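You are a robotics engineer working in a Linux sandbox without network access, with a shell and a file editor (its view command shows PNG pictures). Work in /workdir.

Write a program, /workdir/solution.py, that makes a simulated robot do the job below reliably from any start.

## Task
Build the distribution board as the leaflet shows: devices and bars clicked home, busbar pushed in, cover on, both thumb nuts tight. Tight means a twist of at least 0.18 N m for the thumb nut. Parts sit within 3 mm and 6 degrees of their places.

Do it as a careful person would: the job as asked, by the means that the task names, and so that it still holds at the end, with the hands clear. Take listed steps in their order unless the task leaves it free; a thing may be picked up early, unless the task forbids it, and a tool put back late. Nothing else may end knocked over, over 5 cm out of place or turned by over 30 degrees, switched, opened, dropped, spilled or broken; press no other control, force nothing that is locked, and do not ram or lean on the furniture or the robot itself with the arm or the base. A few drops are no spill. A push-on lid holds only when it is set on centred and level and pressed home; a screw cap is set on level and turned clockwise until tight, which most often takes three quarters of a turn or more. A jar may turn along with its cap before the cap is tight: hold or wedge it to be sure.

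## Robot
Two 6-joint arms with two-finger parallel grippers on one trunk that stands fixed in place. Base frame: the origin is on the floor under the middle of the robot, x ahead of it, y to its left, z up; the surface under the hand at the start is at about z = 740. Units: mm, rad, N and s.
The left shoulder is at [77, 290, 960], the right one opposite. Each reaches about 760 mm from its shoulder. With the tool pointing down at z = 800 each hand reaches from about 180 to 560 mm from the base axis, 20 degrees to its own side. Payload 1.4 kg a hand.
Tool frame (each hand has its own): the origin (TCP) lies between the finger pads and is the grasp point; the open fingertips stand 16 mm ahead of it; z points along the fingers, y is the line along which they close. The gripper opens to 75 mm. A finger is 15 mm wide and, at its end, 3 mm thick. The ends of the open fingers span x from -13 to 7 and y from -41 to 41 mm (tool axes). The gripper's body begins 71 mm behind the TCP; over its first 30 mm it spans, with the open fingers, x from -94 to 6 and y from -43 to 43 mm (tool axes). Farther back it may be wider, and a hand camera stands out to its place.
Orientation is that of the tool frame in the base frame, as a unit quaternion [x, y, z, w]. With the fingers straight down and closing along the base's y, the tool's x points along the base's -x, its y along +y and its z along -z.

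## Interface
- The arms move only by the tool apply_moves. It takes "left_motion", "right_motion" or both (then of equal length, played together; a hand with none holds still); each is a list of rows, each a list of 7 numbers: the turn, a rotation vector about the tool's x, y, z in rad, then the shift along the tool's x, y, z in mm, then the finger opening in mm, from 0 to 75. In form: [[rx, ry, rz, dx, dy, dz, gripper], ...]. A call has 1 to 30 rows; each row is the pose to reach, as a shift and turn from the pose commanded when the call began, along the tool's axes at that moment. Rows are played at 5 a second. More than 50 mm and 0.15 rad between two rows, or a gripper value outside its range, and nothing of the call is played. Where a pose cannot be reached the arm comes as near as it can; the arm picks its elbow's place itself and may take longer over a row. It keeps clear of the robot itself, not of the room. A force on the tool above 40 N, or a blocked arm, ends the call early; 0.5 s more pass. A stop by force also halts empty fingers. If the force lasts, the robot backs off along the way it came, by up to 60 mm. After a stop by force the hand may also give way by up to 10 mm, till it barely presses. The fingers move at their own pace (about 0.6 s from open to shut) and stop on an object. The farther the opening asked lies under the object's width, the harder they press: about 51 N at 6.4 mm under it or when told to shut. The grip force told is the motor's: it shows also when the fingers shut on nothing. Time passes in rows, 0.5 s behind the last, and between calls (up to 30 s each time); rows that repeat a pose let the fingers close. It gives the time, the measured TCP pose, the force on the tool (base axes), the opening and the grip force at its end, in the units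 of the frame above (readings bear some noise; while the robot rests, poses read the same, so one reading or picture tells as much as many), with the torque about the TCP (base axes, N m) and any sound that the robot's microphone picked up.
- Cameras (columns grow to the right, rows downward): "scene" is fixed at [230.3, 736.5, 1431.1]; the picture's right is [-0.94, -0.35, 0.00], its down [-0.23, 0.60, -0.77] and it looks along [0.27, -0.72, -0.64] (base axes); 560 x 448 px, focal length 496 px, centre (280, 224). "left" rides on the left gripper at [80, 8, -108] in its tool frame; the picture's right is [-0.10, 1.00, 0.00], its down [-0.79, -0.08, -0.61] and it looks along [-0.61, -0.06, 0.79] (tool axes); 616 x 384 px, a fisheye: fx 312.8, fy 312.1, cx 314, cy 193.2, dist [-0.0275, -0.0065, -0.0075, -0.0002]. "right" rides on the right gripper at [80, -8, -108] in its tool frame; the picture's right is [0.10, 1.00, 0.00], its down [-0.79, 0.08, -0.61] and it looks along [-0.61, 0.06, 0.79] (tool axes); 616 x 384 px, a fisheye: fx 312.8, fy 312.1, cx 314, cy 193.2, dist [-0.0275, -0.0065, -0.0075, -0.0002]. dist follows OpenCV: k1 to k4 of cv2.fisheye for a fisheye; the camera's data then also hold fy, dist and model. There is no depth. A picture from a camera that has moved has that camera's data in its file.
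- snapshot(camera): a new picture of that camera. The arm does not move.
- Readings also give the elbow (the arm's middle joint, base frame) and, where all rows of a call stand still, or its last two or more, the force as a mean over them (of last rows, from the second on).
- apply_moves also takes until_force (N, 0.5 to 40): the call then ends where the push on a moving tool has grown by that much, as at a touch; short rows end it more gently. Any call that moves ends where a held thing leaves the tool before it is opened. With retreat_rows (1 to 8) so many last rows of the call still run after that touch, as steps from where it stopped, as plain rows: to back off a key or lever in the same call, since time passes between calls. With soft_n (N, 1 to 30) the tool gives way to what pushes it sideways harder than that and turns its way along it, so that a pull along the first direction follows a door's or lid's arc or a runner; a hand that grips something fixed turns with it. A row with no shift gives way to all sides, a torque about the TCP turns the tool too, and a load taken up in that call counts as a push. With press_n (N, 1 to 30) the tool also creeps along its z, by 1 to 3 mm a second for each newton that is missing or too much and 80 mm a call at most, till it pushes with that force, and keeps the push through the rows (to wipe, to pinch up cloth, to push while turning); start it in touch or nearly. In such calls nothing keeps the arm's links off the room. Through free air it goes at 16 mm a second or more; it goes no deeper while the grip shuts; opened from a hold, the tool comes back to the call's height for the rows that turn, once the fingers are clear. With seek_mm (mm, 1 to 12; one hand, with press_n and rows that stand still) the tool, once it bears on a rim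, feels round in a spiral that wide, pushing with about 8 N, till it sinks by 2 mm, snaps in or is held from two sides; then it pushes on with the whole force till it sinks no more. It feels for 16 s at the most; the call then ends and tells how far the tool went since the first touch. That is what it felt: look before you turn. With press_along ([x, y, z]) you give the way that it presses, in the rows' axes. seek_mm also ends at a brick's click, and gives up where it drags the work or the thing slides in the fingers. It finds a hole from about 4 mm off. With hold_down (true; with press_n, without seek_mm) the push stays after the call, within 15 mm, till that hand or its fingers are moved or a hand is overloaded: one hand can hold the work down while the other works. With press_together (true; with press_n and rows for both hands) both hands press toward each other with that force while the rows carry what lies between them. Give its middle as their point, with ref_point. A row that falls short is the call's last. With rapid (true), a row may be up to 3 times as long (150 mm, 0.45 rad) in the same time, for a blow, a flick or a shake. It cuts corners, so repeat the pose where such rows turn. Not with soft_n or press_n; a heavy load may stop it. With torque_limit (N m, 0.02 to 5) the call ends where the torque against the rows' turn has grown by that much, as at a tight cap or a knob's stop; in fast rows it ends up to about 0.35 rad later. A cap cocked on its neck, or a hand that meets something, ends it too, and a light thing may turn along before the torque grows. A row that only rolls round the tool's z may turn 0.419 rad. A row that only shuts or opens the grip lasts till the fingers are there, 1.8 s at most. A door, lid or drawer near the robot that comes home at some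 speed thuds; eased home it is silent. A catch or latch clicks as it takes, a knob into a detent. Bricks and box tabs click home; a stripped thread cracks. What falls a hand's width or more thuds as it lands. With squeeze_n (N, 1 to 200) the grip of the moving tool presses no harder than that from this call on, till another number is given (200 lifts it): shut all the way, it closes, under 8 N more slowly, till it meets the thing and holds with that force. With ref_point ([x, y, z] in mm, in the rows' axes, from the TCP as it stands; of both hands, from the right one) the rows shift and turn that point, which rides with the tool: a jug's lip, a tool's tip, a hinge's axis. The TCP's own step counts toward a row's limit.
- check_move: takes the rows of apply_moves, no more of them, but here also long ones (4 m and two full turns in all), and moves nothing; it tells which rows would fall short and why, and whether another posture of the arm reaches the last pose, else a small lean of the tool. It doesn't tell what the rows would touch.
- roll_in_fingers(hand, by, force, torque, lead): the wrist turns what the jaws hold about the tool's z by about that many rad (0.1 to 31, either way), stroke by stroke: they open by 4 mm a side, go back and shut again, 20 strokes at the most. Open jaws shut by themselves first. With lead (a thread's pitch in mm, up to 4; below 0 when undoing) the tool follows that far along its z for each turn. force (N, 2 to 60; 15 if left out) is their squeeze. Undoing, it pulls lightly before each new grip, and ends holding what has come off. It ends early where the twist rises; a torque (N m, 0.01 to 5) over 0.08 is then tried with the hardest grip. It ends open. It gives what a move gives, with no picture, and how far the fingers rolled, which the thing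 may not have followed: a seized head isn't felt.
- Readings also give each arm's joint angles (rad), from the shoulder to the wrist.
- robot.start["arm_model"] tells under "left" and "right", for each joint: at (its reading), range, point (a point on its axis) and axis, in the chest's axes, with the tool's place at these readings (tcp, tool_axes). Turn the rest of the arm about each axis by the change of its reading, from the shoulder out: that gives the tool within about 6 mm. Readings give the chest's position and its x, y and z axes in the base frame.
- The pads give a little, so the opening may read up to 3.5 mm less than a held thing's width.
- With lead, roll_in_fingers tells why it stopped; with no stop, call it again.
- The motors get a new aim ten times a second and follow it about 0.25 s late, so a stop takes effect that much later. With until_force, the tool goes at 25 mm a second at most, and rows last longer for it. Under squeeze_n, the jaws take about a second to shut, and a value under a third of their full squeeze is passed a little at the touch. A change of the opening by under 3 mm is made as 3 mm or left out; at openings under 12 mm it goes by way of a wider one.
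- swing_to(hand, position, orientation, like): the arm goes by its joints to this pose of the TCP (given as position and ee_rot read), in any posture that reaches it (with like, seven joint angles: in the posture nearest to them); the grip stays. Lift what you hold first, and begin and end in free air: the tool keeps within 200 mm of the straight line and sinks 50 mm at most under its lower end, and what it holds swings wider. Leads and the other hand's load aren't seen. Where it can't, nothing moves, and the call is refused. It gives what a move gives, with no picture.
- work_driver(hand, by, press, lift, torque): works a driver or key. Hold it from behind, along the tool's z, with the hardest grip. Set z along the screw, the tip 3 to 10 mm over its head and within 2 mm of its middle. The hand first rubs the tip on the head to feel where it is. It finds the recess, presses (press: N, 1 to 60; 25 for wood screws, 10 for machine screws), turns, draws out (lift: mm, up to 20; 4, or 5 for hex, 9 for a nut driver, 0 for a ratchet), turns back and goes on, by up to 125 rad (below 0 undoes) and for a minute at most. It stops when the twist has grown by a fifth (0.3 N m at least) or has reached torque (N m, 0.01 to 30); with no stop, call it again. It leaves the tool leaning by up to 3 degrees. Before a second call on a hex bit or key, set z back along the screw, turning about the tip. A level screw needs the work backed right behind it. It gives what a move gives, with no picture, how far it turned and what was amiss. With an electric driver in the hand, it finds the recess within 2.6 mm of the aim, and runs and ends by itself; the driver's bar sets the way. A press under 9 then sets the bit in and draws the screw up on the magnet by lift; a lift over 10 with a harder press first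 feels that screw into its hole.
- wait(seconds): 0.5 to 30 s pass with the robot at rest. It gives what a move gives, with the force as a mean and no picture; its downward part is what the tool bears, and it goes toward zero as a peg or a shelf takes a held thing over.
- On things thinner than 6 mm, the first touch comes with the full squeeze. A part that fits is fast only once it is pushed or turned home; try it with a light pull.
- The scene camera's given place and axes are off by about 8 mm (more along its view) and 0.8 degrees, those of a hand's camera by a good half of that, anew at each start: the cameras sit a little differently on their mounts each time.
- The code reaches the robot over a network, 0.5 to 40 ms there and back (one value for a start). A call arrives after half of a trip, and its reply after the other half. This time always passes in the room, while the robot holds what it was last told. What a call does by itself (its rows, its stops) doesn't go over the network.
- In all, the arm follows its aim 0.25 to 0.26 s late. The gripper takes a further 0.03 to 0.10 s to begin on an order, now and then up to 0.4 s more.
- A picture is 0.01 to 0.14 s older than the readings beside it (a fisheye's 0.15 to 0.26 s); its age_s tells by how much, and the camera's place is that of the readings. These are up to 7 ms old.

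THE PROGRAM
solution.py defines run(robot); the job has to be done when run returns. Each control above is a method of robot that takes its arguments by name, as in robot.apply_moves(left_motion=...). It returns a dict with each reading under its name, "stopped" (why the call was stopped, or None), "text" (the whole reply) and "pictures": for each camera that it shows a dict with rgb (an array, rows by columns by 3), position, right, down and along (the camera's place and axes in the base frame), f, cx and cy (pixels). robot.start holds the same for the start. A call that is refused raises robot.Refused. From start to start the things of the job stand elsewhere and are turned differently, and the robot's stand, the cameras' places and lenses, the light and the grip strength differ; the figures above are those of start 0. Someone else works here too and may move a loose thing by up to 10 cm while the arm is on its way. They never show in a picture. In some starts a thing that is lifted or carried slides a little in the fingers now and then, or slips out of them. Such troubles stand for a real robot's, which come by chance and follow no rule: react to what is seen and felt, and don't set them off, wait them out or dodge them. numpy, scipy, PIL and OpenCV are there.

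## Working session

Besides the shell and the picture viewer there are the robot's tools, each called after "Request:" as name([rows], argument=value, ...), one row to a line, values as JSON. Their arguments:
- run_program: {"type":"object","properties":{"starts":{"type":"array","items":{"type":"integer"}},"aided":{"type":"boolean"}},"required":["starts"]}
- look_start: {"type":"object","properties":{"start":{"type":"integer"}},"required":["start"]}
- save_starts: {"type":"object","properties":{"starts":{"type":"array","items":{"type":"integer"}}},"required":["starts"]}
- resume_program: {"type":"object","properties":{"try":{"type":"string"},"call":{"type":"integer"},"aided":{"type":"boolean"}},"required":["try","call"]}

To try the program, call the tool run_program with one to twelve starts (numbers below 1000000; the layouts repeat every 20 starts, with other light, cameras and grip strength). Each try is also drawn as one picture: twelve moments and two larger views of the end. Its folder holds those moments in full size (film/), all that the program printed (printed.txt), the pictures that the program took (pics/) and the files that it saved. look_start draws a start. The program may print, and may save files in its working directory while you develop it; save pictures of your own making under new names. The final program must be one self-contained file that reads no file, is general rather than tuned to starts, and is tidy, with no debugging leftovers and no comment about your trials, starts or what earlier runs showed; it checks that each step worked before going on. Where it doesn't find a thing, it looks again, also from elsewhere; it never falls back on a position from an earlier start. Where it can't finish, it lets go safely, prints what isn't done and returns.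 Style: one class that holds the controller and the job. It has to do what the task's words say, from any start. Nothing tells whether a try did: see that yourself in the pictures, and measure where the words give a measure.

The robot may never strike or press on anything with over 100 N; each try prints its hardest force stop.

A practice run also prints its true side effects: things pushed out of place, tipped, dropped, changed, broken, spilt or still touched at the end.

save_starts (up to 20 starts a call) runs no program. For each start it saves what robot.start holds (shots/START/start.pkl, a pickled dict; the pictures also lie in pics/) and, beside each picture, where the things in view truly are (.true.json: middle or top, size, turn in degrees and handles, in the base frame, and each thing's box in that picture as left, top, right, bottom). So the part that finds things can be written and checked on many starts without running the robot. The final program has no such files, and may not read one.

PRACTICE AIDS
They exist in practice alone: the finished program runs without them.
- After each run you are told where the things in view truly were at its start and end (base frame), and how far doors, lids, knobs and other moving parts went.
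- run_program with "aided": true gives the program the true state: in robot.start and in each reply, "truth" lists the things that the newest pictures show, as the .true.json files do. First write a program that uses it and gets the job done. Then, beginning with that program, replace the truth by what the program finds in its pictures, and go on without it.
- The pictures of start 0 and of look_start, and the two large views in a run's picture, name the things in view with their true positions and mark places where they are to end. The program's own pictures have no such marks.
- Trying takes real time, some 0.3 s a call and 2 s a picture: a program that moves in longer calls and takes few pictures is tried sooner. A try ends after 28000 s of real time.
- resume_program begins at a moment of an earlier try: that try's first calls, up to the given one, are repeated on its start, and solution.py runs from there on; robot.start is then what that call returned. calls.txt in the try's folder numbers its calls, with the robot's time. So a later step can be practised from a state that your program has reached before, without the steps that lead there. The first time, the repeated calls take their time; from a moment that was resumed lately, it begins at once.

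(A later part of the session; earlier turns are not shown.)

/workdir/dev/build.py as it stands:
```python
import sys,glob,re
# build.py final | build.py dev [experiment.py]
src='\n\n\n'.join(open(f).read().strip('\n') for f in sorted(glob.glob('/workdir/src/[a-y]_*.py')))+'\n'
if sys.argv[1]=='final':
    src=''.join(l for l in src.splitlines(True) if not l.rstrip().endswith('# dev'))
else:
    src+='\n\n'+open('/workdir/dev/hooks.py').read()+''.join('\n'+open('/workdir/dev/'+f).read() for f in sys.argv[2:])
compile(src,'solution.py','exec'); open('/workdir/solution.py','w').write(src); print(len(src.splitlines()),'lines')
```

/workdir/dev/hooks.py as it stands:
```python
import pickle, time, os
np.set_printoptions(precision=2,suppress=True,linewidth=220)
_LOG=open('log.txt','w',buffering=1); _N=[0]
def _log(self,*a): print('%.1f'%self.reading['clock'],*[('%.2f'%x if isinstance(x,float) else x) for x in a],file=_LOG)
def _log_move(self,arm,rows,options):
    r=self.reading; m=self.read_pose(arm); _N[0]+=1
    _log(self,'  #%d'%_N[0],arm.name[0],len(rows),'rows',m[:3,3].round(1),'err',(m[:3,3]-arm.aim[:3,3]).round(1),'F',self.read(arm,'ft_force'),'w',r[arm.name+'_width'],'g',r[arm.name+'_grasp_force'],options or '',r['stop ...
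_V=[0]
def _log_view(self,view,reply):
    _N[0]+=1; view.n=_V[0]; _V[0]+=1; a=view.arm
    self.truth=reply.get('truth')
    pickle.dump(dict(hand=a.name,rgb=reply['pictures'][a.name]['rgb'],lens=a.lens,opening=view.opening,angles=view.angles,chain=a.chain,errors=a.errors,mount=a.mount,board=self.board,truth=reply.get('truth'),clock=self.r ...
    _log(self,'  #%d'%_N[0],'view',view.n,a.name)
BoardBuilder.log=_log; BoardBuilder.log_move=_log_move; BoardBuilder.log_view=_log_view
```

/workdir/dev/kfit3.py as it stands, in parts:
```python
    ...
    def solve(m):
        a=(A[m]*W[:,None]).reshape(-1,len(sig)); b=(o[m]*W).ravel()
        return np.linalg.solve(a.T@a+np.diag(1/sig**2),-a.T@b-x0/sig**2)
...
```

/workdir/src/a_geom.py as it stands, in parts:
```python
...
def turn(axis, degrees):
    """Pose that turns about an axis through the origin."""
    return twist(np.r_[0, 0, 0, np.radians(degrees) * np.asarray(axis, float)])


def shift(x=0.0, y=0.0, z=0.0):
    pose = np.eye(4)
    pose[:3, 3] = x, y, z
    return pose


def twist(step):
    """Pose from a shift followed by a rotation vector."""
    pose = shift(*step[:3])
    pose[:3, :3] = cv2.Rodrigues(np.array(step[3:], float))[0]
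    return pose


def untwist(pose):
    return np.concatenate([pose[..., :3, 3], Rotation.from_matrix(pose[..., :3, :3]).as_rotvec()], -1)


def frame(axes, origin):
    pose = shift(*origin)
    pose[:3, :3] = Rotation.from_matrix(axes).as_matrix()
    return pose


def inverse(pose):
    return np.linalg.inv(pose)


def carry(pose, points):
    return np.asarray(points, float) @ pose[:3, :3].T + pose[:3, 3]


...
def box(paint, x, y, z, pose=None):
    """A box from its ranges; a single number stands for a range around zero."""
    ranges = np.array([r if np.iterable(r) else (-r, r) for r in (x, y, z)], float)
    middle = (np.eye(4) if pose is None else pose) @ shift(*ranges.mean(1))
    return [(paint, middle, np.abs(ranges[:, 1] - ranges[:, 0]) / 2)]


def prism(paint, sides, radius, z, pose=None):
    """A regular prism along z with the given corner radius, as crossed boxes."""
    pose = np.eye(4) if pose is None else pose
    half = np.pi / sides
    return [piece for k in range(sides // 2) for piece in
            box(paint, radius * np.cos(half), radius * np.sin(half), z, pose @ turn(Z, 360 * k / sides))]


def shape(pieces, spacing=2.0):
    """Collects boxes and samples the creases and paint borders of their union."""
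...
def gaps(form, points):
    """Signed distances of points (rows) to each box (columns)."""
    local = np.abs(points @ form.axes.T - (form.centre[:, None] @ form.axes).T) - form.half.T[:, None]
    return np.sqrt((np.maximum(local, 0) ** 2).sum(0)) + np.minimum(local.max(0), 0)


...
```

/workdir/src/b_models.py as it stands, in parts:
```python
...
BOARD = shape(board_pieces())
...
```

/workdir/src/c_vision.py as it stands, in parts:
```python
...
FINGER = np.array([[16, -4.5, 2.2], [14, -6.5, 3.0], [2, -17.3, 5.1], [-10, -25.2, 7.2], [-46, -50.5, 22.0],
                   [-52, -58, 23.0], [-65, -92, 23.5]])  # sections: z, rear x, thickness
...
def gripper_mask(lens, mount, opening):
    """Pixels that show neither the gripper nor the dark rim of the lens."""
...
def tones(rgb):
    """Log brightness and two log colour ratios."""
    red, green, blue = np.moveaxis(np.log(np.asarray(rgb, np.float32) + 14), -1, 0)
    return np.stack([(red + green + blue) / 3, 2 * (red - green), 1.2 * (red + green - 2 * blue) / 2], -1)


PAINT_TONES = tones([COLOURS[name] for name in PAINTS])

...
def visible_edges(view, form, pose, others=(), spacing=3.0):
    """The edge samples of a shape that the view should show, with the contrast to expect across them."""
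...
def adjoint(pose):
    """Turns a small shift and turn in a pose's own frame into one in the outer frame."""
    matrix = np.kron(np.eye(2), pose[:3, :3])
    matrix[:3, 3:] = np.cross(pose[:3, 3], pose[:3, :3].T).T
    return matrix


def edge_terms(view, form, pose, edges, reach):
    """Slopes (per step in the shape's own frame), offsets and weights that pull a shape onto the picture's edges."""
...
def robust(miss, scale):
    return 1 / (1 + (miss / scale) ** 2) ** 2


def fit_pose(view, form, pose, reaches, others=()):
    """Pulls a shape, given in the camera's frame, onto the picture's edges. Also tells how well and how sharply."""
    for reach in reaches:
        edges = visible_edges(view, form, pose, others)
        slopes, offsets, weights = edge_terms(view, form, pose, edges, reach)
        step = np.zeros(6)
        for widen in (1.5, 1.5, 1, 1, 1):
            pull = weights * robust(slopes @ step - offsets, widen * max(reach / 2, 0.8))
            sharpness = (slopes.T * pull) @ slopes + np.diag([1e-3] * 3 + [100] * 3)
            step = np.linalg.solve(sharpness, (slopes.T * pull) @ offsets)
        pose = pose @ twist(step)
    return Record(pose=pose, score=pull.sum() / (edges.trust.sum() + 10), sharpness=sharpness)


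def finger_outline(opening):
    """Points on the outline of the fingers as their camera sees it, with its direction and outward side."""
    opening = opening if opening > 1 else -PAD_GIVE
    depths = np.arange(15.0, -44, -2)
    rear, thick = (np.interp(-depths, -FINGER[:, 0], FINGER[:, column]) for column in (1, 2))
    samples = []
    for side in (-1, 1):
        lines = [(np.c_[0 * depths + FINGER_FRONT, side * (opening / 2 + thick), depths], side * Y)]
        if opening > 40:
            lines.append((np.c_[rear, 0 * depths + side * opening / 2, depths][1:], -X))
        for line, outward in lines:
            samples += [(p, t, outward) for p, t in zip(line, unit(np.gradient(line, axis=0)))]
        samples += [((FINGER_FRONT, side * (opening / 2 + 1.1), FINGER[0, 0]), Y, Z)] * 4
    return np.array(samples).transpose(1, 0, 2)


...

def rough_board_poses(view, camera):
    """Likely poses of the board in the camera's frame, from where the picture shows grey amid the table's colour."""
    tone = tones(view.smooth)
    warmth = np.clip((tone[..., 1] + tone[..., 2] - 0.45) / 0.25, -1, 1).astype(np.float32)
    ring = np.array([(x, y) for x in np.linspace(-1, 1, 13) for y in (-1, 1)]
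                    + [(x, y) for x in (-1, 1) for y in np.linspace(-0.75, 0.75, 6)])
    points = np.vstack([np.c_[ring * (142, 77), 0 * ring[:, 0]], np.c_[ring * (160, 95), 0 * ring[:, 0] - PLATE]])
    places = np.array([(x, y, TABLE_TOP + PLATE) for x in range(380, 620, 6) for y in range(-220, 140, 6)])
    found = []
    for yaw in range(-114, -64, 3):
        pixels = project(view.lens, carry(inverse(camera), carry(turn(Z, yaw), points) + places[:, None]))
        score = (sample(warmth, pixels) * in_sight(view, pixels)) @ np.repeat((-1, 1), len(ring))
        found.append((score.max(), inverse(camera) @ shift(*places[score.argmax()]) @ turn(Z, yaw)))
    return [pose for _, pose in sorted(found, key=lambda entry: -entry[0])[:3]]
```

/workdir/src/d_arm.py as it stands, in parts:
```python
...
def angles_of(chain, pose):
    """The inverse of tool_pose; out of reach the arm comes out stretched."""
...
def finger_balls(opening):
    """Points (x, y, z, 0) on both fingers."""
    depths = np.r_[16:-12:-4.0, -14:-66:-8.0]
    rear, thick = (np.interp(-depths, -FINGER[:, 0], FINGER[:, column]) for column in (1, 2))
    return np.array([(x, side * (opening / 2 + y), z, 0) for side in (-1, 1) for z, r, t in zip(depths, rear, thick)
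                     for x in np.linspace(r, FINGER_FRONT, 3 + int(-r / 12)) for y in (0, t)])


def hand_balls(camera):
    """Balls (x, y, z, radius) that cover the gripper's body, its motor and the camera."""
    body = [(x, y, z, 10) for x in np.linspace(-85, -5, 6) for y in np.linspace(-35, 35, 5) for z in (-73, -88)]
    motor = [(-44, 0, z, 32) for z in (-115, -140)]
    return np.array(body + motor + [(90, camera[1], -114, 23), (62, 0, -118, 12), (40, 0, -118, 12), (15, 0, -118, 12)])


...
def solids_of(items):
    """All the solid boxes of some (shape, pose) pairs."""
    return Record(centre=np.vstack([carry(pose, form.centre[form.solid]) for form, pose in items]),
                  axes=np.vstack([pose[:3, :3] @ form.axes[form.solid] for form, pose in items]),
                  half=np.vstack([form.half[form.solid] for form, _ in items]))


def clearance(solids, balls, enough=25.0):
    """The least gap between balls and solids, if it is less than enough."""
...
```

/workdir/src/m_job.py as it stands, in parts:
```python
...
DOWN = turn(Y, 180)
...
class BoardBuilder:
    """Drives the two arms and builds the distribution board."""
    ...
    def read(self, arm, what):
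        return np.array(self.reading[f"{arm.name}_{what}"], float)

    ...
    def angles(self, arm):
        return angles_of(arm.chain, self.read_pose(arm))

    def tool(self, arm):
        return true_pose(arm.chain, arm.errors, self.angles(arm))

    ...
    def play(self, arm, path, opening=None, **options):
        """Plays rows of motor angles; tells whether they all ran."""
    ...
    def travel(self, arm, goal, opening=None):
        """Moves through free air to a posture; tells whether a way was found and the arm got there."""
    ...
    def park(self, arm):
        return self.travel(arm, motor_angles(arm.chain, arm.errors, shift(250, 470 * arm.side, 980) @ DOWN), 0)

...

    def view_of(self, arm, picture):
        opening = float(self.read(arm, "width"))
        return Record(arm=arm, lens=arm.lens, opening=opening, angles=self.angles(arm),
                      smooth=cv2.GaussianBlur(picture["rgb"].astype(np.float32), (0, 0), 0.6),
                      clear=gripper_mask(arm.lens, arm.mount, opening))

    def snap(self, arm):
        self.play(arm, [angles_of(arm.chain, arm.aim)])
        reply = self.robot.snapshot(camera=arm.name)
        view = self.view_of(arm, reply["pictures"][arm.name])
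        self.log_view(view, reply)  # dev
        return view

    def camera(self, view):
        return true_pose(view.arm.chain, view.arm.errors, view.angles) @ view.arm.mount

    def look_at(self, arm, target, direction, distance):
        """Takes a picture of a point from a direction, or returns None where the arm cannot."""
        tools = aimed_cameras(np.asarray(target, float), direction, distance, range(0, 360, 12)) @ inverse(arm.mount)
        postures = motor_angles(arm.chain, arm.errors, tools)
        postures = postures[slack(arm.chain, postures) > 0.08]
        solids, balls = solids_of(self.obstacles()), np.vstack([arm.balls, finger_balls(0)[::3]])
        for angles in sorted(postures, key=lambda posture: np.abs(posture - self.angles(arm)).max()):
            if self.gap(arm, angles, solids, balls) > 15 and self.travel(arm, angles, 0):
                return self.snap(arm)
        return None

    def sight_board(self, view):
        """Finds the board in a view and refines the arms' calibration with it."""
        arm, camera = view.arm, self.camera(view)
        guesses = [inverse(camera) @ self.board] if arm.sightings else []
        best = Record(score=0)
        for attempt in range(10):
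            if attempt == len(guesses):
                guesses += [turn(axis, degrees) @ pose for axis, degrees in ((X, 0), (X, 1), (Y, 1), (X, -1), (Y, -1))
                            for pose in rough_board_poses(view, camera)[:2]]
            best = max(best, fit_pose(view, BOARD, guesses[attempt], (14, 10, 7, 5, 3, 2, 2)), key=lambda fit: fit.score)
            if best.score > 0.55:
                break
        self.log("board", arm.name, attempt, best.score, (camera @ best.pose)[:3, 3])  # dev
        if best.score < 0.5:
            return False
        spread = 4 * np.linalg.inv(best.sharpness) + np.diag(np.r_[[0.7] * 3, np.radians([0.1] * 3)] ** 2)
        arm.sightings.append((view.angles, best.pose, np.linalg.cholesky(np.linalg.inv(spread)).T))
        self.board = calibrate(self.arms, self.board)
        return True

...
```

```bash
cd /workdir && python - <<'E'
s=open('src/b_models.py').read()
s+='''

def rail_body(paint, half_width, half_length=38, height=46):
    """A housing with the notch that takes the rail."""
    return (box(paint, half_width, half_length, (5, height)) + box(paint, half_width, (-half_length, -18), (0, 5))
            + box(paint, half_width, (18, half_length), (0, 5)))


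def device_pieces(half_width, nose, lever):
    half_lever = half_width - 3.4
    return (rail_body("white", half_width) + CLIP + box(nose, half_width - 0.3, 22.3, (46, 68))
            + box("black", half_lever - 0.6, (-15, 1), (67.9, 68.2)) + box(lever, half_lever, (-15.6, -9.3), (68, 75))
            + box("white", half_width - 1.2, (10.5, 19.8), (67.9, 68.2)))


def kind(name, pieces, marks, holds, stances, twins=1):
    """A sort of part. Marks are the paints that give it away, holds are (closing axis, width, finger places),
    stances are the ways it can rest on the table, and twins is its symmetry about z."""
    form = shape(pieces)
    return Record(name=name, pieces=pieces, form=form, marks=marks, holds=holds, middle=(form.low + form.high) / 2,
                  stances=[shift(z=-carry(stance, form.corners)[..., 2].min()) @ stance for stance in stances],
                  twins=[turn(Z, 360 * k / twins) for k in range(twins)])


def device(name, half_width, nose, lever, marks, extra=()):
    places = [(x, 0, 59.5) for x in np.arange(-6.0, 6.1, 3) * (half_width // 8)]
    return kind(name, device_pieces(half_width, nose, lever) + list(extra), marks, [(Y, 44.6, places)], ON_RAIL)


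def breaker(colour):
    return device(colour + " breaker", 8.8, colour, "grey" if colour == "black" else "black", [colour])


def terminal_bar(name, colour):
    return kind(name, box(colour, 28, 7, (0, 15.5)) + box("brass", 25, 3.4, (15.5, 21.5)), [colour],
                [(X, 56, [(0, y, z) for y in (-3, 0, 3) for z in (8, 11, 14)]), (Z, 21.5, [(0, 0, 10.7), (0, 3, 10.7),
                                                                                         (0, -3, 10.7)])],
                [UPRIGHT, turn(X, 90)], twins=2)


UPRIGHT = np.eye(4)
ON_RAIL = [UPRIGHT, turn(Y, -90), turn(Y, 90)]
CLIP = box("yellow", 5, (-39.6, -38), (0, 3))

MAIN_SWITCH = device("main switch", 17.7, "red", "red", ["red"])
LEAKAGE_BREAKER = device("earth leakage breaker", 17.7, "white", "blue", ["white"],
                         box("orange", (5, 14), (3, 9), (68, 70.3)))
YELLOW, BLUE, GREEN, BLACK = (breaker(colour) for colour in ("yellow", "blue", "green", "black"))
NEUTRAL_BAR, EARTH_BAR = terminal_bar("neutral bar", "blue"), terminal_bar("earth bar", "green")
SOCKET = kind("arrester socket", rail_body("white", 8.8) + CLIP
              + [piece for side in (-1, 1) for piece in box("grey", 8.8, sorted((17.8 * side, 22 * side)), (46, 62))
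                 + box("grey", sorted((7 * side, 8.8 * side)), 17.8, (46, 54.5))],
              ["white"], [(Y, 44, [(x, 0, z) for x in (-6, -3, 0, 3, 6) for z in (57, 59)])], ON_RAIL)
END_STOP = kind("end stop", rail_body("brown", 4.9, 26, 34), ["brown"],
                [(Y, 52, [(x, 0, z) for x in (-8, -5, -2, 0, 2, 5, 8) for z in (17, 25)])], ON_RAIL[:2], twins=2)
CARTRIDGE = kind("arrester cartridge", box("orange", 6.3, 17, (0, 32)) + box("green", 3.5, 7, (31.9, 32.2)), ["orange"],
                 [(Y, 34, [(x, 0, z) for x in (-6, -3, 0, 3, 6) for z in (16, 27, 29)]),
                  (Z, 32, [(x, 0, 16) for x in (-3, 0, 3)])], ON_RAIL[:2], twins=2)
BUSBAR = kind("busbar", box("grey", 63, 5, (0, 14)) + box("grey", 8, (-24, -5), (0, 14))
              + [piece for x in range(-54, 55, 18) for piece in box("copper", (x - 3, x + 3), (5, 16), (6, 8))],
              ["grey"], [(X, 16, [(0, y, z) for y in (-16, -19) for z in (9, 11)])], [UPRIGHT])
COVER = kind("cover", [piece for side in (-1, 1) for piece in box("white", 147, sorted((23.5 * side, 58 * side)), (0, 2.5))
                       + box("white", sorted((105 * side, 147 * side)), 23.5, (0, 2.5))
                       + box("slate", 23, sorted((42.5 * side, 53.5 * side)), (2.5, 22.5))
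                       + box("yellow", sorted((28 * side, 143 * side)), (-55, -45), (2.4, 2.6))],
             ["white"], [(Y, 11, [(x, y, 13) for x in (0,) for y in (-48, 48)])], [UPRIGHT])
NUT = kind("thumb nut", prism("black", 12, 13.1, (1.5, 12.5)) + prism("black", 6, 6, (0, 1.5)), ["black"],
           [(Y, 25.3, [(-1, 0, 8.5)])], [UPRIGHT], twins=12)

# The leaflet's steps: each part with its seat on the board.
RAIL_LEVEL = 2.0
LEAFLET = [(NEUTRAL_BAR, shift(-55.2, 64)), (EARTH_BAR, shift(55.2, 64)),
           (MAIN_SWITCH, shift(-86.5, 0, RAIL_LEVEL)), (LEAKAGE_BREAKER, shift(-50.5, 0, RAIL_LEVEL)),
           *((sort, shift(-23.5 + 18 * k, 0, RAIL_LEVEL)) for k, sort in enumerate((YELLOW, BLUE, GREEN, BLUE, BLACK, GREEN))),
           (SOCKET, shift(84.5, 0, RAIL_LEVEL)), (END_STOP, shift(98.5, 0, RAIL_LEVEL)),
           (CARTRIDGE, shift(84.5, 0, RAIL_LEVEL + 46)), (BUSBAR, shift(12.5, -43, 20)), (COVER, shift(z=49)),
           (NUT, shift(-133, 0, 51.5)), (NUT, shift(133, 0, 51.5))]
'''
open('src/b_models.py','w').write(s)

s=open('src/c_vision.py').read()
a=s.index("def fit_pose"); b=s.index("def finger_outline")
s=s[:a]+'''def firmness(frame_in_shape, millimetres, degrees):
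    """How firmly a shape's pose is known, from its spreads along and about the axes of some frame."""
    weights = np.r_[np.broadcast_to(millimetres, 3), np.radians(np.broadcast_to(degrees, 3))] ** -2.0
    change = adjoint(inverse(frame_in_shape))
    return (change.T * weights) @ change


def fit_pose(views, form, pose, reaches, others=(), firm=None, expected=None):
    """Pulls a shape onto the edges of some pictures, against a firmness that holds it to an expected pose.
    Also tells how many of its edges were found, and how firmly they fix it."""
    firm = firmness(np.eye(4), 30, 10) if firm is None else firm
    for reach in reaches:
        terms, wanted = [], 10
        for view in views:
            into = inverse(view.camera)
            edges = visible_edges(view, form, into @ pose, [(other, into @ place) for other, place in others])
            terms.append(edge_terms(view, form, into @ pose, edges, reach))
            wanted += edges.trust.sum()
        slopes, offsets, weights = (np.concatenate(column) for column in zip(*terms))
        back = np.zeros(6) if expected is None else untwist(inverse(pose) @ expected)
        step = np.zeros(6)
        for widen in (1.5, 1.5, 1, 1, 1):
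            pull = weights * robust(slopes @ step - offsets, widen * max(reach / 2, 0.8))
            sharpness = EDGE_WEIGHT * (slopes.T * pull) @ slopes + firm
            step = np.linalg.solve(sharpness, EDGE_WEIGHT * (slopes.T * pull) @ offsets + firm @ back)
        pose = pose @ twist(step)
    return Record(pose=pose, score=pull.sum() / wanted, count=wanted, firm=sharpness)


'''+s[b:]
s=s.replace('''PAINT_TONES = tones(''','''EDGE_WEIGHT = 0.3  # neighbouring samples of an edge err alike, so each counts little
PAINT_TONES = tones(''')
s=s.replace('''def rough_board_poses(view, camera):
    """Likely poses of the board in the camera's frame, from''','''def rough_board_poses(view):
    """Likely poses of the board, from''')
s=s.replace("carry(inverse(camera), carry(turn(Z, yaw), points)","carry(inverse(view.camera), carry(turn(Z, yaw), points)")
s=s.replace("inverse(camera) @ shift(*places","shift(*places")
open('src/c_vision.py','w').write(s)
E
cat >> src/d_arm.py <<'E'


# ---------------------------------------------------------------- ways to hold a part

PAD = np.array([-1.0, 0, 9])  # the middle of a fingertip's pad
PAD_POINTS = np.array([(x, 0, z) for z in np.arange(15.0, -12, -2) for x in np.arange(6.0, -26, -2)
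                       if x > np.interp(-z, -FINGER[:, 0], FINGER[:, 1])])


def grips_of(sort):
    """Tool poses in a part's frame that hold it, each with its width and the area that the pads touch."""
    grips = []
    own = solids_of([(sort.form, np.eye(4))])
    for axis, width, places in sort.holds:
        ahead = -X if axis[2] else -Z
        square = frame(np.c_[np.cross(axis, ahead), axis, ahead], (0, 0, 0))
        balls = np.vstack([finger_balls(width + 5), hand_balls((0, 0, 0))])
        for place, pitch, flip in itertools.product(places, range(-180, 180, 4), (0, 180)):
            pose = shift(*place) @ turn(axis, pitch) @ square @ turn(Z, flip) @ shift(*-PAD)
            if pose[2, 2] > 0.3:
                continue
            touch = min((gaps(own, carry(pose, PAD_POINTS + side * (width / 2 - 1) * Y)).min(1) < 0).sum()
                        for side in (-1, 1))
            if touch >= 10 and clearance(own, np.c_[carry(pose, balls[:, :3]), balls[:, 3]]) > 1.0:
                grips.append(Record(pose=pose, width=width, area=4.0 * touch))
    return grips
E
cd dev && cat > t1.py <<'E'
from lib import *
import time
for k in (MAIN_SWITCH,BLUE,NEUTRAL_BAR,SOCKET,END_STOP,CARTRIDGE,BUSBAR,COVER,NUT):
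    t=time.time(); g=grips_of(k); print(k.name,len(g),np.percentile([x.area for x in g],[0,50,100]),time.time()-t)
E
python t1.py
```

```text
main switch 432 [180. 280. 536.] 0.17539763450622559
blue breaker 460 [140. 224. 308.] 0.16616320610046387
neutral bar 1494 [ 88. 160. 236.] 0.41297364234924316
arrester socket 822 [ 96. 152. 248.] 0.3600742816925049
end stop 1484 [ 48. 160. 292.] 0.43450260162353516
arrester cartridge 2130 [ 64. 164. 324.] 0.47045087814331055
busbar 225 [120. 152. 200.] 0.14377927780151367
cover 72 [292. 344. 476.] 0.0621645450592041
thumb nut 106 [ 96. 112. 128.] 0.03798937797546387
```

```bash
cd /workdir && python - <<'E'
s=open('src/m_job.py').read()
a=s.index("    def view_of"); b=s.index("    def look_at")
s=s[:a]+'''    def snap(self, arm):
        """Takes a picture with a hand's camera, once the arm has come to rest."""
        self.play(arm, [angles_of(arm.chain, arm.aim)])
        reply = self.robot.snapshot(camera=arm.name)
        opening = float(self.read(arm, "width"))
        view = Record(arm=arm, lens=arm.lens, opening=opening, angles=self.angles(arm), camera=self.tool(arm) @ arm.mount,
                      smooth=cv2.GaussianBlur(reply["pictures"][arm.name]["rgb"].astype(np.float32), (0, 0), 0.6),
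                      clear=gripper_mask(arm.lens, arm.mount, opening))
        self.log_view(view, reply)  # dev
        return view

'''+s[b:]
a=s.index("        arm, camera = view.arm"); b=s.index("        self.board = calibrate")
s=s[:a]+'''        arm, best = view.arm, Record(score=0)
        guesses = [self.board] if arm.sightings else []
        for attempt in range(10):
            if attempt == len(guesses):
                guesses += [view.camera @ turn(axis, degrees) @ inverse(view.camera) @ pose
                            for pose in rough_board_poses(view)[:2]
                            for axis, degrees in ((X, 0), (X, 1), (Y, 1), (X, -1), (Y, -1))]
            best = max(best, fit_pose([view], BOARD, guesses[attempt], (14, 10, 7, 5, 3, 2, 2)), key=lambda fit: fit.score)
            if best.score > 0.55:
                break
        self.log("board", arm.name, attempt, best.score, best.pose[:3, 3])  # dev
        if best.score < 0.5:
            return False
        spread = np.linalg.inv(best.firm) + np.linalg.inv(firmness(np.eye(4), 0.7, 0.1))
        arm.sightings.append((view.angles, inverse(view.camera) @ best.pose, np.linalg.cholesky(np.linalg.inv(spread)).T))
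'''+s[b:]
open('src/m_job.py','w').write(s)
E
cat > dev/e2.py <<'E'
def run(robot):
    b=BoardBuilder(robot); arm=b.arms[0]
    for a in b.arms: b.park(a)
    P=shift(480,-250,900)@turn(Z,60)@turn(Y,-15)@DOWN
    q=angles_of(arm.chain,P); b.travel(arm,q,0)
    for d in [0,2,4,6,8,10,12,14,16,14,12,10,8,6,4,2,0,-2,-4,-6,-6,-6,20,-20,0]:
        b.play(arm,[q+d*1e-3]); b.log('FR',d,(b.angles(arm)-q)*1000)
    print(b.reading['text']); print(b.reading['right_ee_rot'],b.reading['right_position'],b.reading['right_joint angles'])
    r=robot.check_move(right_motion=[[0,0,0,0,0,10,0],[0,0,0,0,0,900,0]]); print(r)
    P=shift(230,-330,800)@DOWN; q=angles_of(arm.chain,P); b.travel(arm,q,0)
    old=arm.aim
    b.play(arm,[angles_of(arm.chain,shift(z=-d)@P) for d in range(5,75,5)],until_force=6); print(b.reading['text'])
    for d in (0,0,1,2,3,5,7,3,0,-3,-6,-30):
        if d==0 and not hasattr(b,'P0'): b.P0=arm.aim
        b.play(arm,[angles_of(arm.chain,shift(z=-d)@b.P0)]*2); b.log('PRESS',d,b.read(arm,'position'),b.read(arm,'mean force'))
    b.reading=robot.swing_to(hand='right',position=[230,-330,800],orientation=[0,1,0,0]); b.log('swing',b.read(arm,'position')); print(b.reading['text'])
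    b.reading=robot.swing_to(hand='right',position=[230,-330,800],orientation=[0,1,0,0]); b.log('swing',b.read(arm,'position'))
    arm.aim=P
    b.play(arm,[angles_of(arm.chain,shift(z=-d)@P) for d in (20,38)])
    b.play(arm,[angles_of(arm.chain,arm.aim)]*15,press_n=20); print(b.reading['text'])
    b.play(arm,[angles_of(arm.chain,arm.aim)]*2)
    b.play(arm,[angles_of(arm.chain,shift(z=30)@arm.aim)]*2)
    b.play(arm,[angles_of(arm.chain,shift(z=-d)@arm.aim) for d in range(10,90,10)]); print(b.reading['text'])
    b.play(arm,[angles_of(arm.chain,arm.aim)]*2)
    b.play(arm,[angles_of(arm.chain,shift(z=40)@arm.aim)]*2)
E
python dev/build.py dev e2.py
```

```text
939 lines
```

Request:
run_program(starts=[2], aided=true)

```text
start 2: the program crashed; ended at 31 s after 34 calls; force stops 0; side effects: none; picture: runs/009_start2/film.png
truly, at the start (base frame, mm): comb busbar middle [640.0, -85.0, 747.0], turned -75.0 degrees; board cover middle [512.0, -382.0, 751.0], turned -176.0 degrees; main switch middle [432.0, 163.0, 758.0], turned 87.0 degrees; earth leakage breaker middle [655.0, 172.0, 758.0], turned -87.0 degrees; circuit breaker middle [453.0, 374.0, 777.0], turned -75.0 degrees; circuit breaker middle [561.0, 171.0, 777.0], turned -100.0 degrees; circuit breaker middle [476.0, 236.0, 777.0], turned -91.0 degrees; circuit breaker middle [408.0, 320.0, 777.0], turned -89.0 degrees; circuit breaker middle [448.0, 277.0, 777.0], turned -82.0 degrees; circuit breaker middle [542.0, 290.0, 777.0], turned -120.0 degrees; arrester socket middle [303.0, -27.0, 749.0], turned 45.0 degrees; end stop middle [390.0, -43.0, 745.0], turned 179.0 degrees; arrester cartridge middle [523.0, -268.0, 747.0], turned 42.0 degrees; neutral bar middle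 [705.0, -264.0, 747.0], turned -26.0 degrees; earth bar middle [226.0, 147.0, 747.0], turned -132.0 degrees; thumb nut middle [625.0, -195.0, 746.0], turned 43.0 degrees
truly, at the end (base frame, mm): comb busbar middle [640.0, -85.0, 747.0], turned -75.0 degrees; board cover middle [512.0, -382.0, 751.0], turned -176.0 degrees; main switch middle [432.0, 163.0, 758.0], turned 87.0 degrees; earth leakage breaker middle [655.0, 172.0, 758.0], turned -87.0 degrees; circuit breaker middle [453.0, 374.0, 777.0], turned -75.0 degrees; circuit breaker middle [561.0, 171.0, 777.0], turned -100.0 degrees; circuit breaker middle [476.0, 236.0, 777.0], turned -91.0 degrees; circuit breaker middle [408.0, 320.0, 777.0], turned -89.0 degrees; circuit breaker middle [448.0, 277.0, 777.0], turned -82.0 degrees; circuit breaker middle [542.0, 290.0, 777.0], turned -120.0 degrees; arrester socket middle [303.0, -27.0, 749.0], turned 45.0 degrees; end stop middle [390.0, -43.0, 745.0], turned 179.0 degrees; arrester cartridge middle [523.0, -268.0, 747.0], turned 42.0 degrees; neutral bar middle [705.0, -264.0, 747.0], turned -26.0 degrees; earth bar middle [226.0, 147.0, 747.0], turned -132.0 degrees; thumb nut middle [625.0, -195.0, 746.0], turned 43.0 degrees
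{'name': 'arrester socket', 'centre': [303.0, -27.0, 749.0], 'size': [18.0, 76.0, 62.0], 'yaw': 45.0, 'tilt': 90, 'foot_top_z': [740.0, 758.0]}, {'name': 'end stop', 'centre': [390.0, -43.0, 745.0], 'size': [10.0, 52.0, 34.0], 'yaw': 179.0, 'tilt': 90, 'foot_top_z': [740.0, 750.0]}, {'name': 'arrester cartridge', 'centre': [523.0, -268.0, 747.0], 'size': [13.0, 34.0, 32.0], 'yaw': 42.0, 'tilt': 90, 'foot_top_z': [740.0, 753.0]}, {'name': 'neutral bar', 'centre': [705.0, -264.0, 747.0], 'size': [56.0, 14.0, 22.0], 'yaw': -26.0, 'tilt': 90, 'foot_top_z': [740.0, 754.0]}, {'name': 'earth bar', 'centre': [226.0, 147.0, 747.0], 'size': [56.0, 14.0, 22.0], 'yaw': -132.0, 'tilt': 90, 'foot_top_z': [740.0, 754.0]}, {'name': 'thumb nut', 'centre': [625.0, -195.0, 746.0], 'size': [26.0, 26.0, 13.0], 'yaw': 43.0, 'tilt': 0, 'foot_top_z': [740.0, 753.0]}], 'pictures': {}}
clock: 28.0
left_position: [249.8, 472.0, 977.1]
left_ee_rot: [-0.001, 1.0, 0.002, -0.003]
left_ft_force: [-0.4, 0.1, 0.0]
left_ft_torque: [0.0, -0.03, 0.0]
left_width: 0.0
left_grasp_force: 36.0
left_joint angles: [-0.632, 0.072, 0.0, 1.765, 1.307, 1.576, -0.63]
left_elbow: [91.0, 323.0, 1223.0]
right_position: [230.3, -329.9, 755.8]
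right_ee_rot: [0.0, 1.0, 0.001, 0.003]
right_ft_force: [-0.2, -0.2, 3.0]
right_ft_torque: [0.02, -0.05, -0.06]
right_width: 0.0
right_grasp_force: 39.0
right_joint angles: [-0.141, 0.265, 0.0, 2.594, 0.278, 1.567, -0.141]
right_elbow: [148.1, -313.1, 1214.9]
right hand out of reach, approached as far as the arm can: row 10 (row 10: the arm would meet the robot's body; short by 4.0 mm and 0.0 rad)
right joints allow a turn about the tool's z of: [1.745, -1.745]
chest position: [-0.0, -0.0, 960.1]
chest axes: [[1.0, 0.0, 0.0], [0.0, 1.0, 0.0], [0.0, 0.0, 1.0]]
Traceback (most recent call last):
  File "solution.py", line 929, in run
    b.play(arm,[angles_of(arm.chain,shift(z=-d)@b.P0)]*2); b.log('PRESS',d,b.read(arm,'position'),b.read(arm,'mean force'))
                                                                                                  ~~~~~~^^^^^^^^^^^^^^^^^^
  File "solution.py", line 760, in read
    return np.array(self.reading[f"{arm.name}_{what}"], float)
                    ~~~~~~~~~~~~^^^^^^^^^^^^^^^^^^^^^^
KeyError: 'right_mean force'
```

```bash
cd /workdir && wc -l src/*.py dev/*.py && cat runs/009_start2/log.txt | tail -60
```

```text
  169 src/a_geom.py
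  114 src/b_models.py
  245 src/c_vision.py
  184 src/d_arm.py
  177 src/m_job.py
   33 dev/base0.py
   89 dev/base1.py
    8 dev/build.py
   32 dev/cam.py
   26 dev/e1.py
   25 dev/e2.py
   12 dev/fb2.py
   40 dev/fb3.py
   22 dev/fb4.py
   54 dev/fingfit.py
   57 dev/fingfit2.py
   23 dev/fitboard.py
   14 dev/hooks.py
   54 dev/kfit.py
    6 dev/kfit2.py
   41 dev/kfit3.py
   27 dev/kin.py
   13 dev/leaf.py
   27 dev/lensfit.py
   99 dev/lib.py
   11 dev/mont.py
   48 dev/parts0.py
   36 dev/parts1.py
    4 dev/t1.py
   12 dev/t2.py
 1702 total
0.8   #1 r 1 rows [ 250.7 -471.9  980.7] err [ 0.7 -1.9  0.7] F [ 0.8 -0.9  0. ] w 0.00 g 39.10   
3.1   #2 l 9 rows [250.5 472.2 977.2] err [ 0.5  2.2 -2.8] F [-2.  -1.6  0.2] w 0.00 g 35.60   
5.4   #3 r 9 rows [ 476.  -248.1  901.5] err [-4.   1.9  1.5] F [-1.9 -0.2  0.4] w 0.00 g 38.60   
6.1   #4 r 1 rows [ 476.  -248.5  901.6] err [-4.   1.5  1.6] F [-1.3 -0.5  0. ] w 0.00 g 38.70   
6.1 FR 0 [  5.85 -15.63  18.    -2.99  -4.44   9.96]
6.8   #5 r 1 rows [ 476.3 -248.   900.5] err [-2.3  0.9  1.8] F [-1.1  0.2 -1. ] w 0.00 g 38.50   
6.8 FR 2 [ 5.54 -7.87 10.02  4.04  0.25  2.05]
7.5   #6 r 1 rows [ 476.  -247.1  899.7] err [-1.2  0.7  2.4] F [-0.8  0.6  0.2] w 0.00 g 38.80   
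7.5 FR 4 [ 8.07 -6.45 10.96  3.03 -0.88  4.35]
8.2   #7 r 1 rows [ 475.5 -246.7  898.5] err [-0.3  0.1  2.5] F [ 0.9 -0.1  0.6] w 0.00 g 38.60   
8.2 FR 6 [ 8.35 -6.58 15.96 -1.38  0.64  7.46]
8.9   #8 r 1 rows [ 474.2 -245.5  895.8] err [-0.2  0.2  1.1] F [ 0.6 -0.2 -0.5] w 0.00 g 39.20   
8.9 FR 8 [ 9.52  3.46 10.66  7.09  5.99  5.86]
9.6   #9 r 1 rows [ 474.  -245.5  895.7] err [ 1.  -0.8  2.3] F [0.4 0.6 0.6] w 0.00 g 39.00   
9.6 FR 10 [ 9.58  2.72 12.23  6.25  5.98  5.92]
10.3   #10 r 1 rows [ 473.1 -244.7  893.3] err [ 1.5 -1.1  1.2] F [1.9 0.1 0.3] w 0.00 g 39.50   
10.3 FR 12 [10.22 13.34  4.93 14.98  9.56  7.22]
11.0   #11 r 1 rows [ 472.7 -242.8  892.6] err [ 2.6 -0.2  1.8] F [-0.4 -0.1  0.4] w 0.00 g 38.80   
11.0 FR 14 [14.06 13.72  7.17 12.26 10.92 11.16]
11.7   #12 r 1 rows [ 470.5 -242.   891.5] err [ 1.8 -0.5  2. ] F [-0.1  0.3  0.9] w 0.00 g 39.20   
11.7 FR 16 [14.89 16.42  7.28 19.83 15.26 11.1 ]
12.4   #13 r 1 rows [ 471.  -242.5  891.4] err [0.9 0.1 0.6] F [ 0.5  0.1 -0.4] w 0.00 g 38.30   
12.4 FR 14 [13.13 16.51  7.57 17.71 16.21 11.34]
13.2   #14 r 1 rows [ 471.5 -242.4  891. ] err [-0.1  1.2 -1.1] F [-2.1 -0.4 -0.3] w 0.00 g 39.10   
13.2 FR 12 [15.17 14.76 11.95 10.47 10.91 14.58]
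13.9   #15 r 1 rows [ 472.9 -244.1  893. ] err [-0.1  0.6 -0.4] F [ 2.1 -0.1 -0.3] w 0.00 g 38.50   
13.9 FR 10 [11.81 14.93  3.62 15.72  8.37 13.13]
14.6   #16 r 1 rows [ 473.4 -244.5  892.8] err [-1.   1.2 -1.9] F [-0.6 -0.1 -0.3] w 0.00 g 38.50   
14.6 FR 8 [11.27 14.31  5.42 12.28  7.33 11.02]
15.3   #17 r 1 rows [ 474.8 -245.1  893.4] err [-1.   1.7 -2.6] F [-1.  -0.7 -0.7] w 0.00 g 38.80   
15.3 FR 6 [ 9.85 10.31  9.47  4.    7.05  5.98]
16.1   #18 r 1 rows [ 477.4 -245.5  896.7] err [ 0.2  2.3 -0.6] F [2.1 0.4 0.6] w 0.00 g 39.00   
16.1 FR 4 [ 9.06  8.64 -0.89  6.38  4.85  5.08]
16.9   #19 r 1 rows [ 478.5 -247.6  896.3] err [-0.1  1.3 -2.4] F [ 0.3 -0.1  0.8] w 0.00 g 38.60   
16.9 FR 2 [ 4.25  9.99 -1.38  3.9   4.46  0.4 ]
17.6   #20 r 1 rows [ 478.6 -248.9  896.4] err [-1.4  1.1 -3.6] F [0.6 0.5 0.4] w 0.00 g 39.00   
17.6 FR 0 [ 1.91  9.06 -0.31  3.5   2.96 -2.01]
18.3   #21 r 1 rows [ 480.4 -250.8  898.4] err [-1.   0.3 -3. ] F [2.8 0.1 0.4] w 0.00 g 39.50   
18.3 FR -2 [-1.69  2.12  3.06 -4.65 -0.04 -4.6 ]
19.0   #22 r 1 rows [ 481.6 -251.5  900.5] err [-1.2  0.7 -2.2] F [ 2.5  0.1 -0.1] w 0.00 g 38.70   
19.0 FR -4 [-3.19  2.67 -6.11  1.87 -0.58 -8.68]
19.7   #23 r 1 rows [ 483.  -252.6  902.1] err [-1.1  0.7 -2. ] F [ 1.7  0.4 -0.7] w 0.00 g 38.80   
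19.7 FR -6 [ -5.96  -1.82  -5.02  -3.2   -0.72 -10.57]
20.4   #24 r 1 rows [ 483.2 -253.5  901.9] err [-0.9 -0.2 -2.2] F [ 0.   0.6 -0.1] w 0.00 g 38.60   
20.4 FR -6 [-7.43 -1.81 -4.18 -4.74 -2.61 -9.37]
21.1   #25 r 1 rows [ 483.2 -253.5  901.9] err [-0.9 -0.2 -2.2] F [ 1.   0.3 -0.9] w 0.00 g 39.40   
21.1 FR -6 [-7.43 -1.81 -4.18 -4.74 -2.61 -9.37]
21.8   #26 r 1 rows [ 465.7 -239.6  892.4] err [-0.1 -0.1  5.4] F [0.6 0.5 0.5] w 0.00 g 38.90   
21.8 FR 20 [21.44  4.55 22.48 21.92 15.81 19.82]
22.5   #27 r 1 rows [ 487.8 -257.6  910.9] err [-5.6  3.5 -3.1] F [-2.2  0.4 -0.3] w 0.00 g 39.10   
22.5 FR -20 [-11.52 -25.04  -1.22 -20.15 -19.41  -7.99]
23.2   #28 r 1 rows [ 479.5 -249.8  903.2] err [-0.5  0.2  3.2] F [ 1.9 -0.9  0.2] w 0.00 g 38.90   
23.2 FR 0 [  3.88 -16.09  13.   -10.35  -9.36   7.88]
25.5   #29 r 9 rows [ 229.1 -330.7  800.1] err [-0.9 -0.7  0.1] F [ 1.8 -0.5 -1.4] w 0.00 g 38.50   
28.0   #30 r 14 rows [ 230.3 -329.9  755.8] err [ 0.3  0.1 25.8] F [-0.2 -0.2  3. ] w 0.00 g 39.00 {'until_force': 6}  
28.9   #31 r 2 rows [ 230.3 -329.9  755.8] err [ 0.3  0.1 25.8] F [0.6 0.3 2.4] w 0.00 g 39.00   
28.9 PRESS 0 [ 230.3 -329.9  755.8] [-0.15  0.21  2.64]
29.8   #32 r 2 rows [ 230.3 -329.9  755.8] err [ 0.3  0.1 25.8] F [-0.5  0.   3.4] w 0.00 g 38.90   
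29.8 PRESS 0 [ 230.3 -329.9  755.8] [-0.33  0.32  2.54]
30.7   #33 r 2 rows [ 230.3 -329.9  755.8] err [ 0.3  0.1 26.8] F [0.1 0.  2.6] w 0.00 g 39.70   
```

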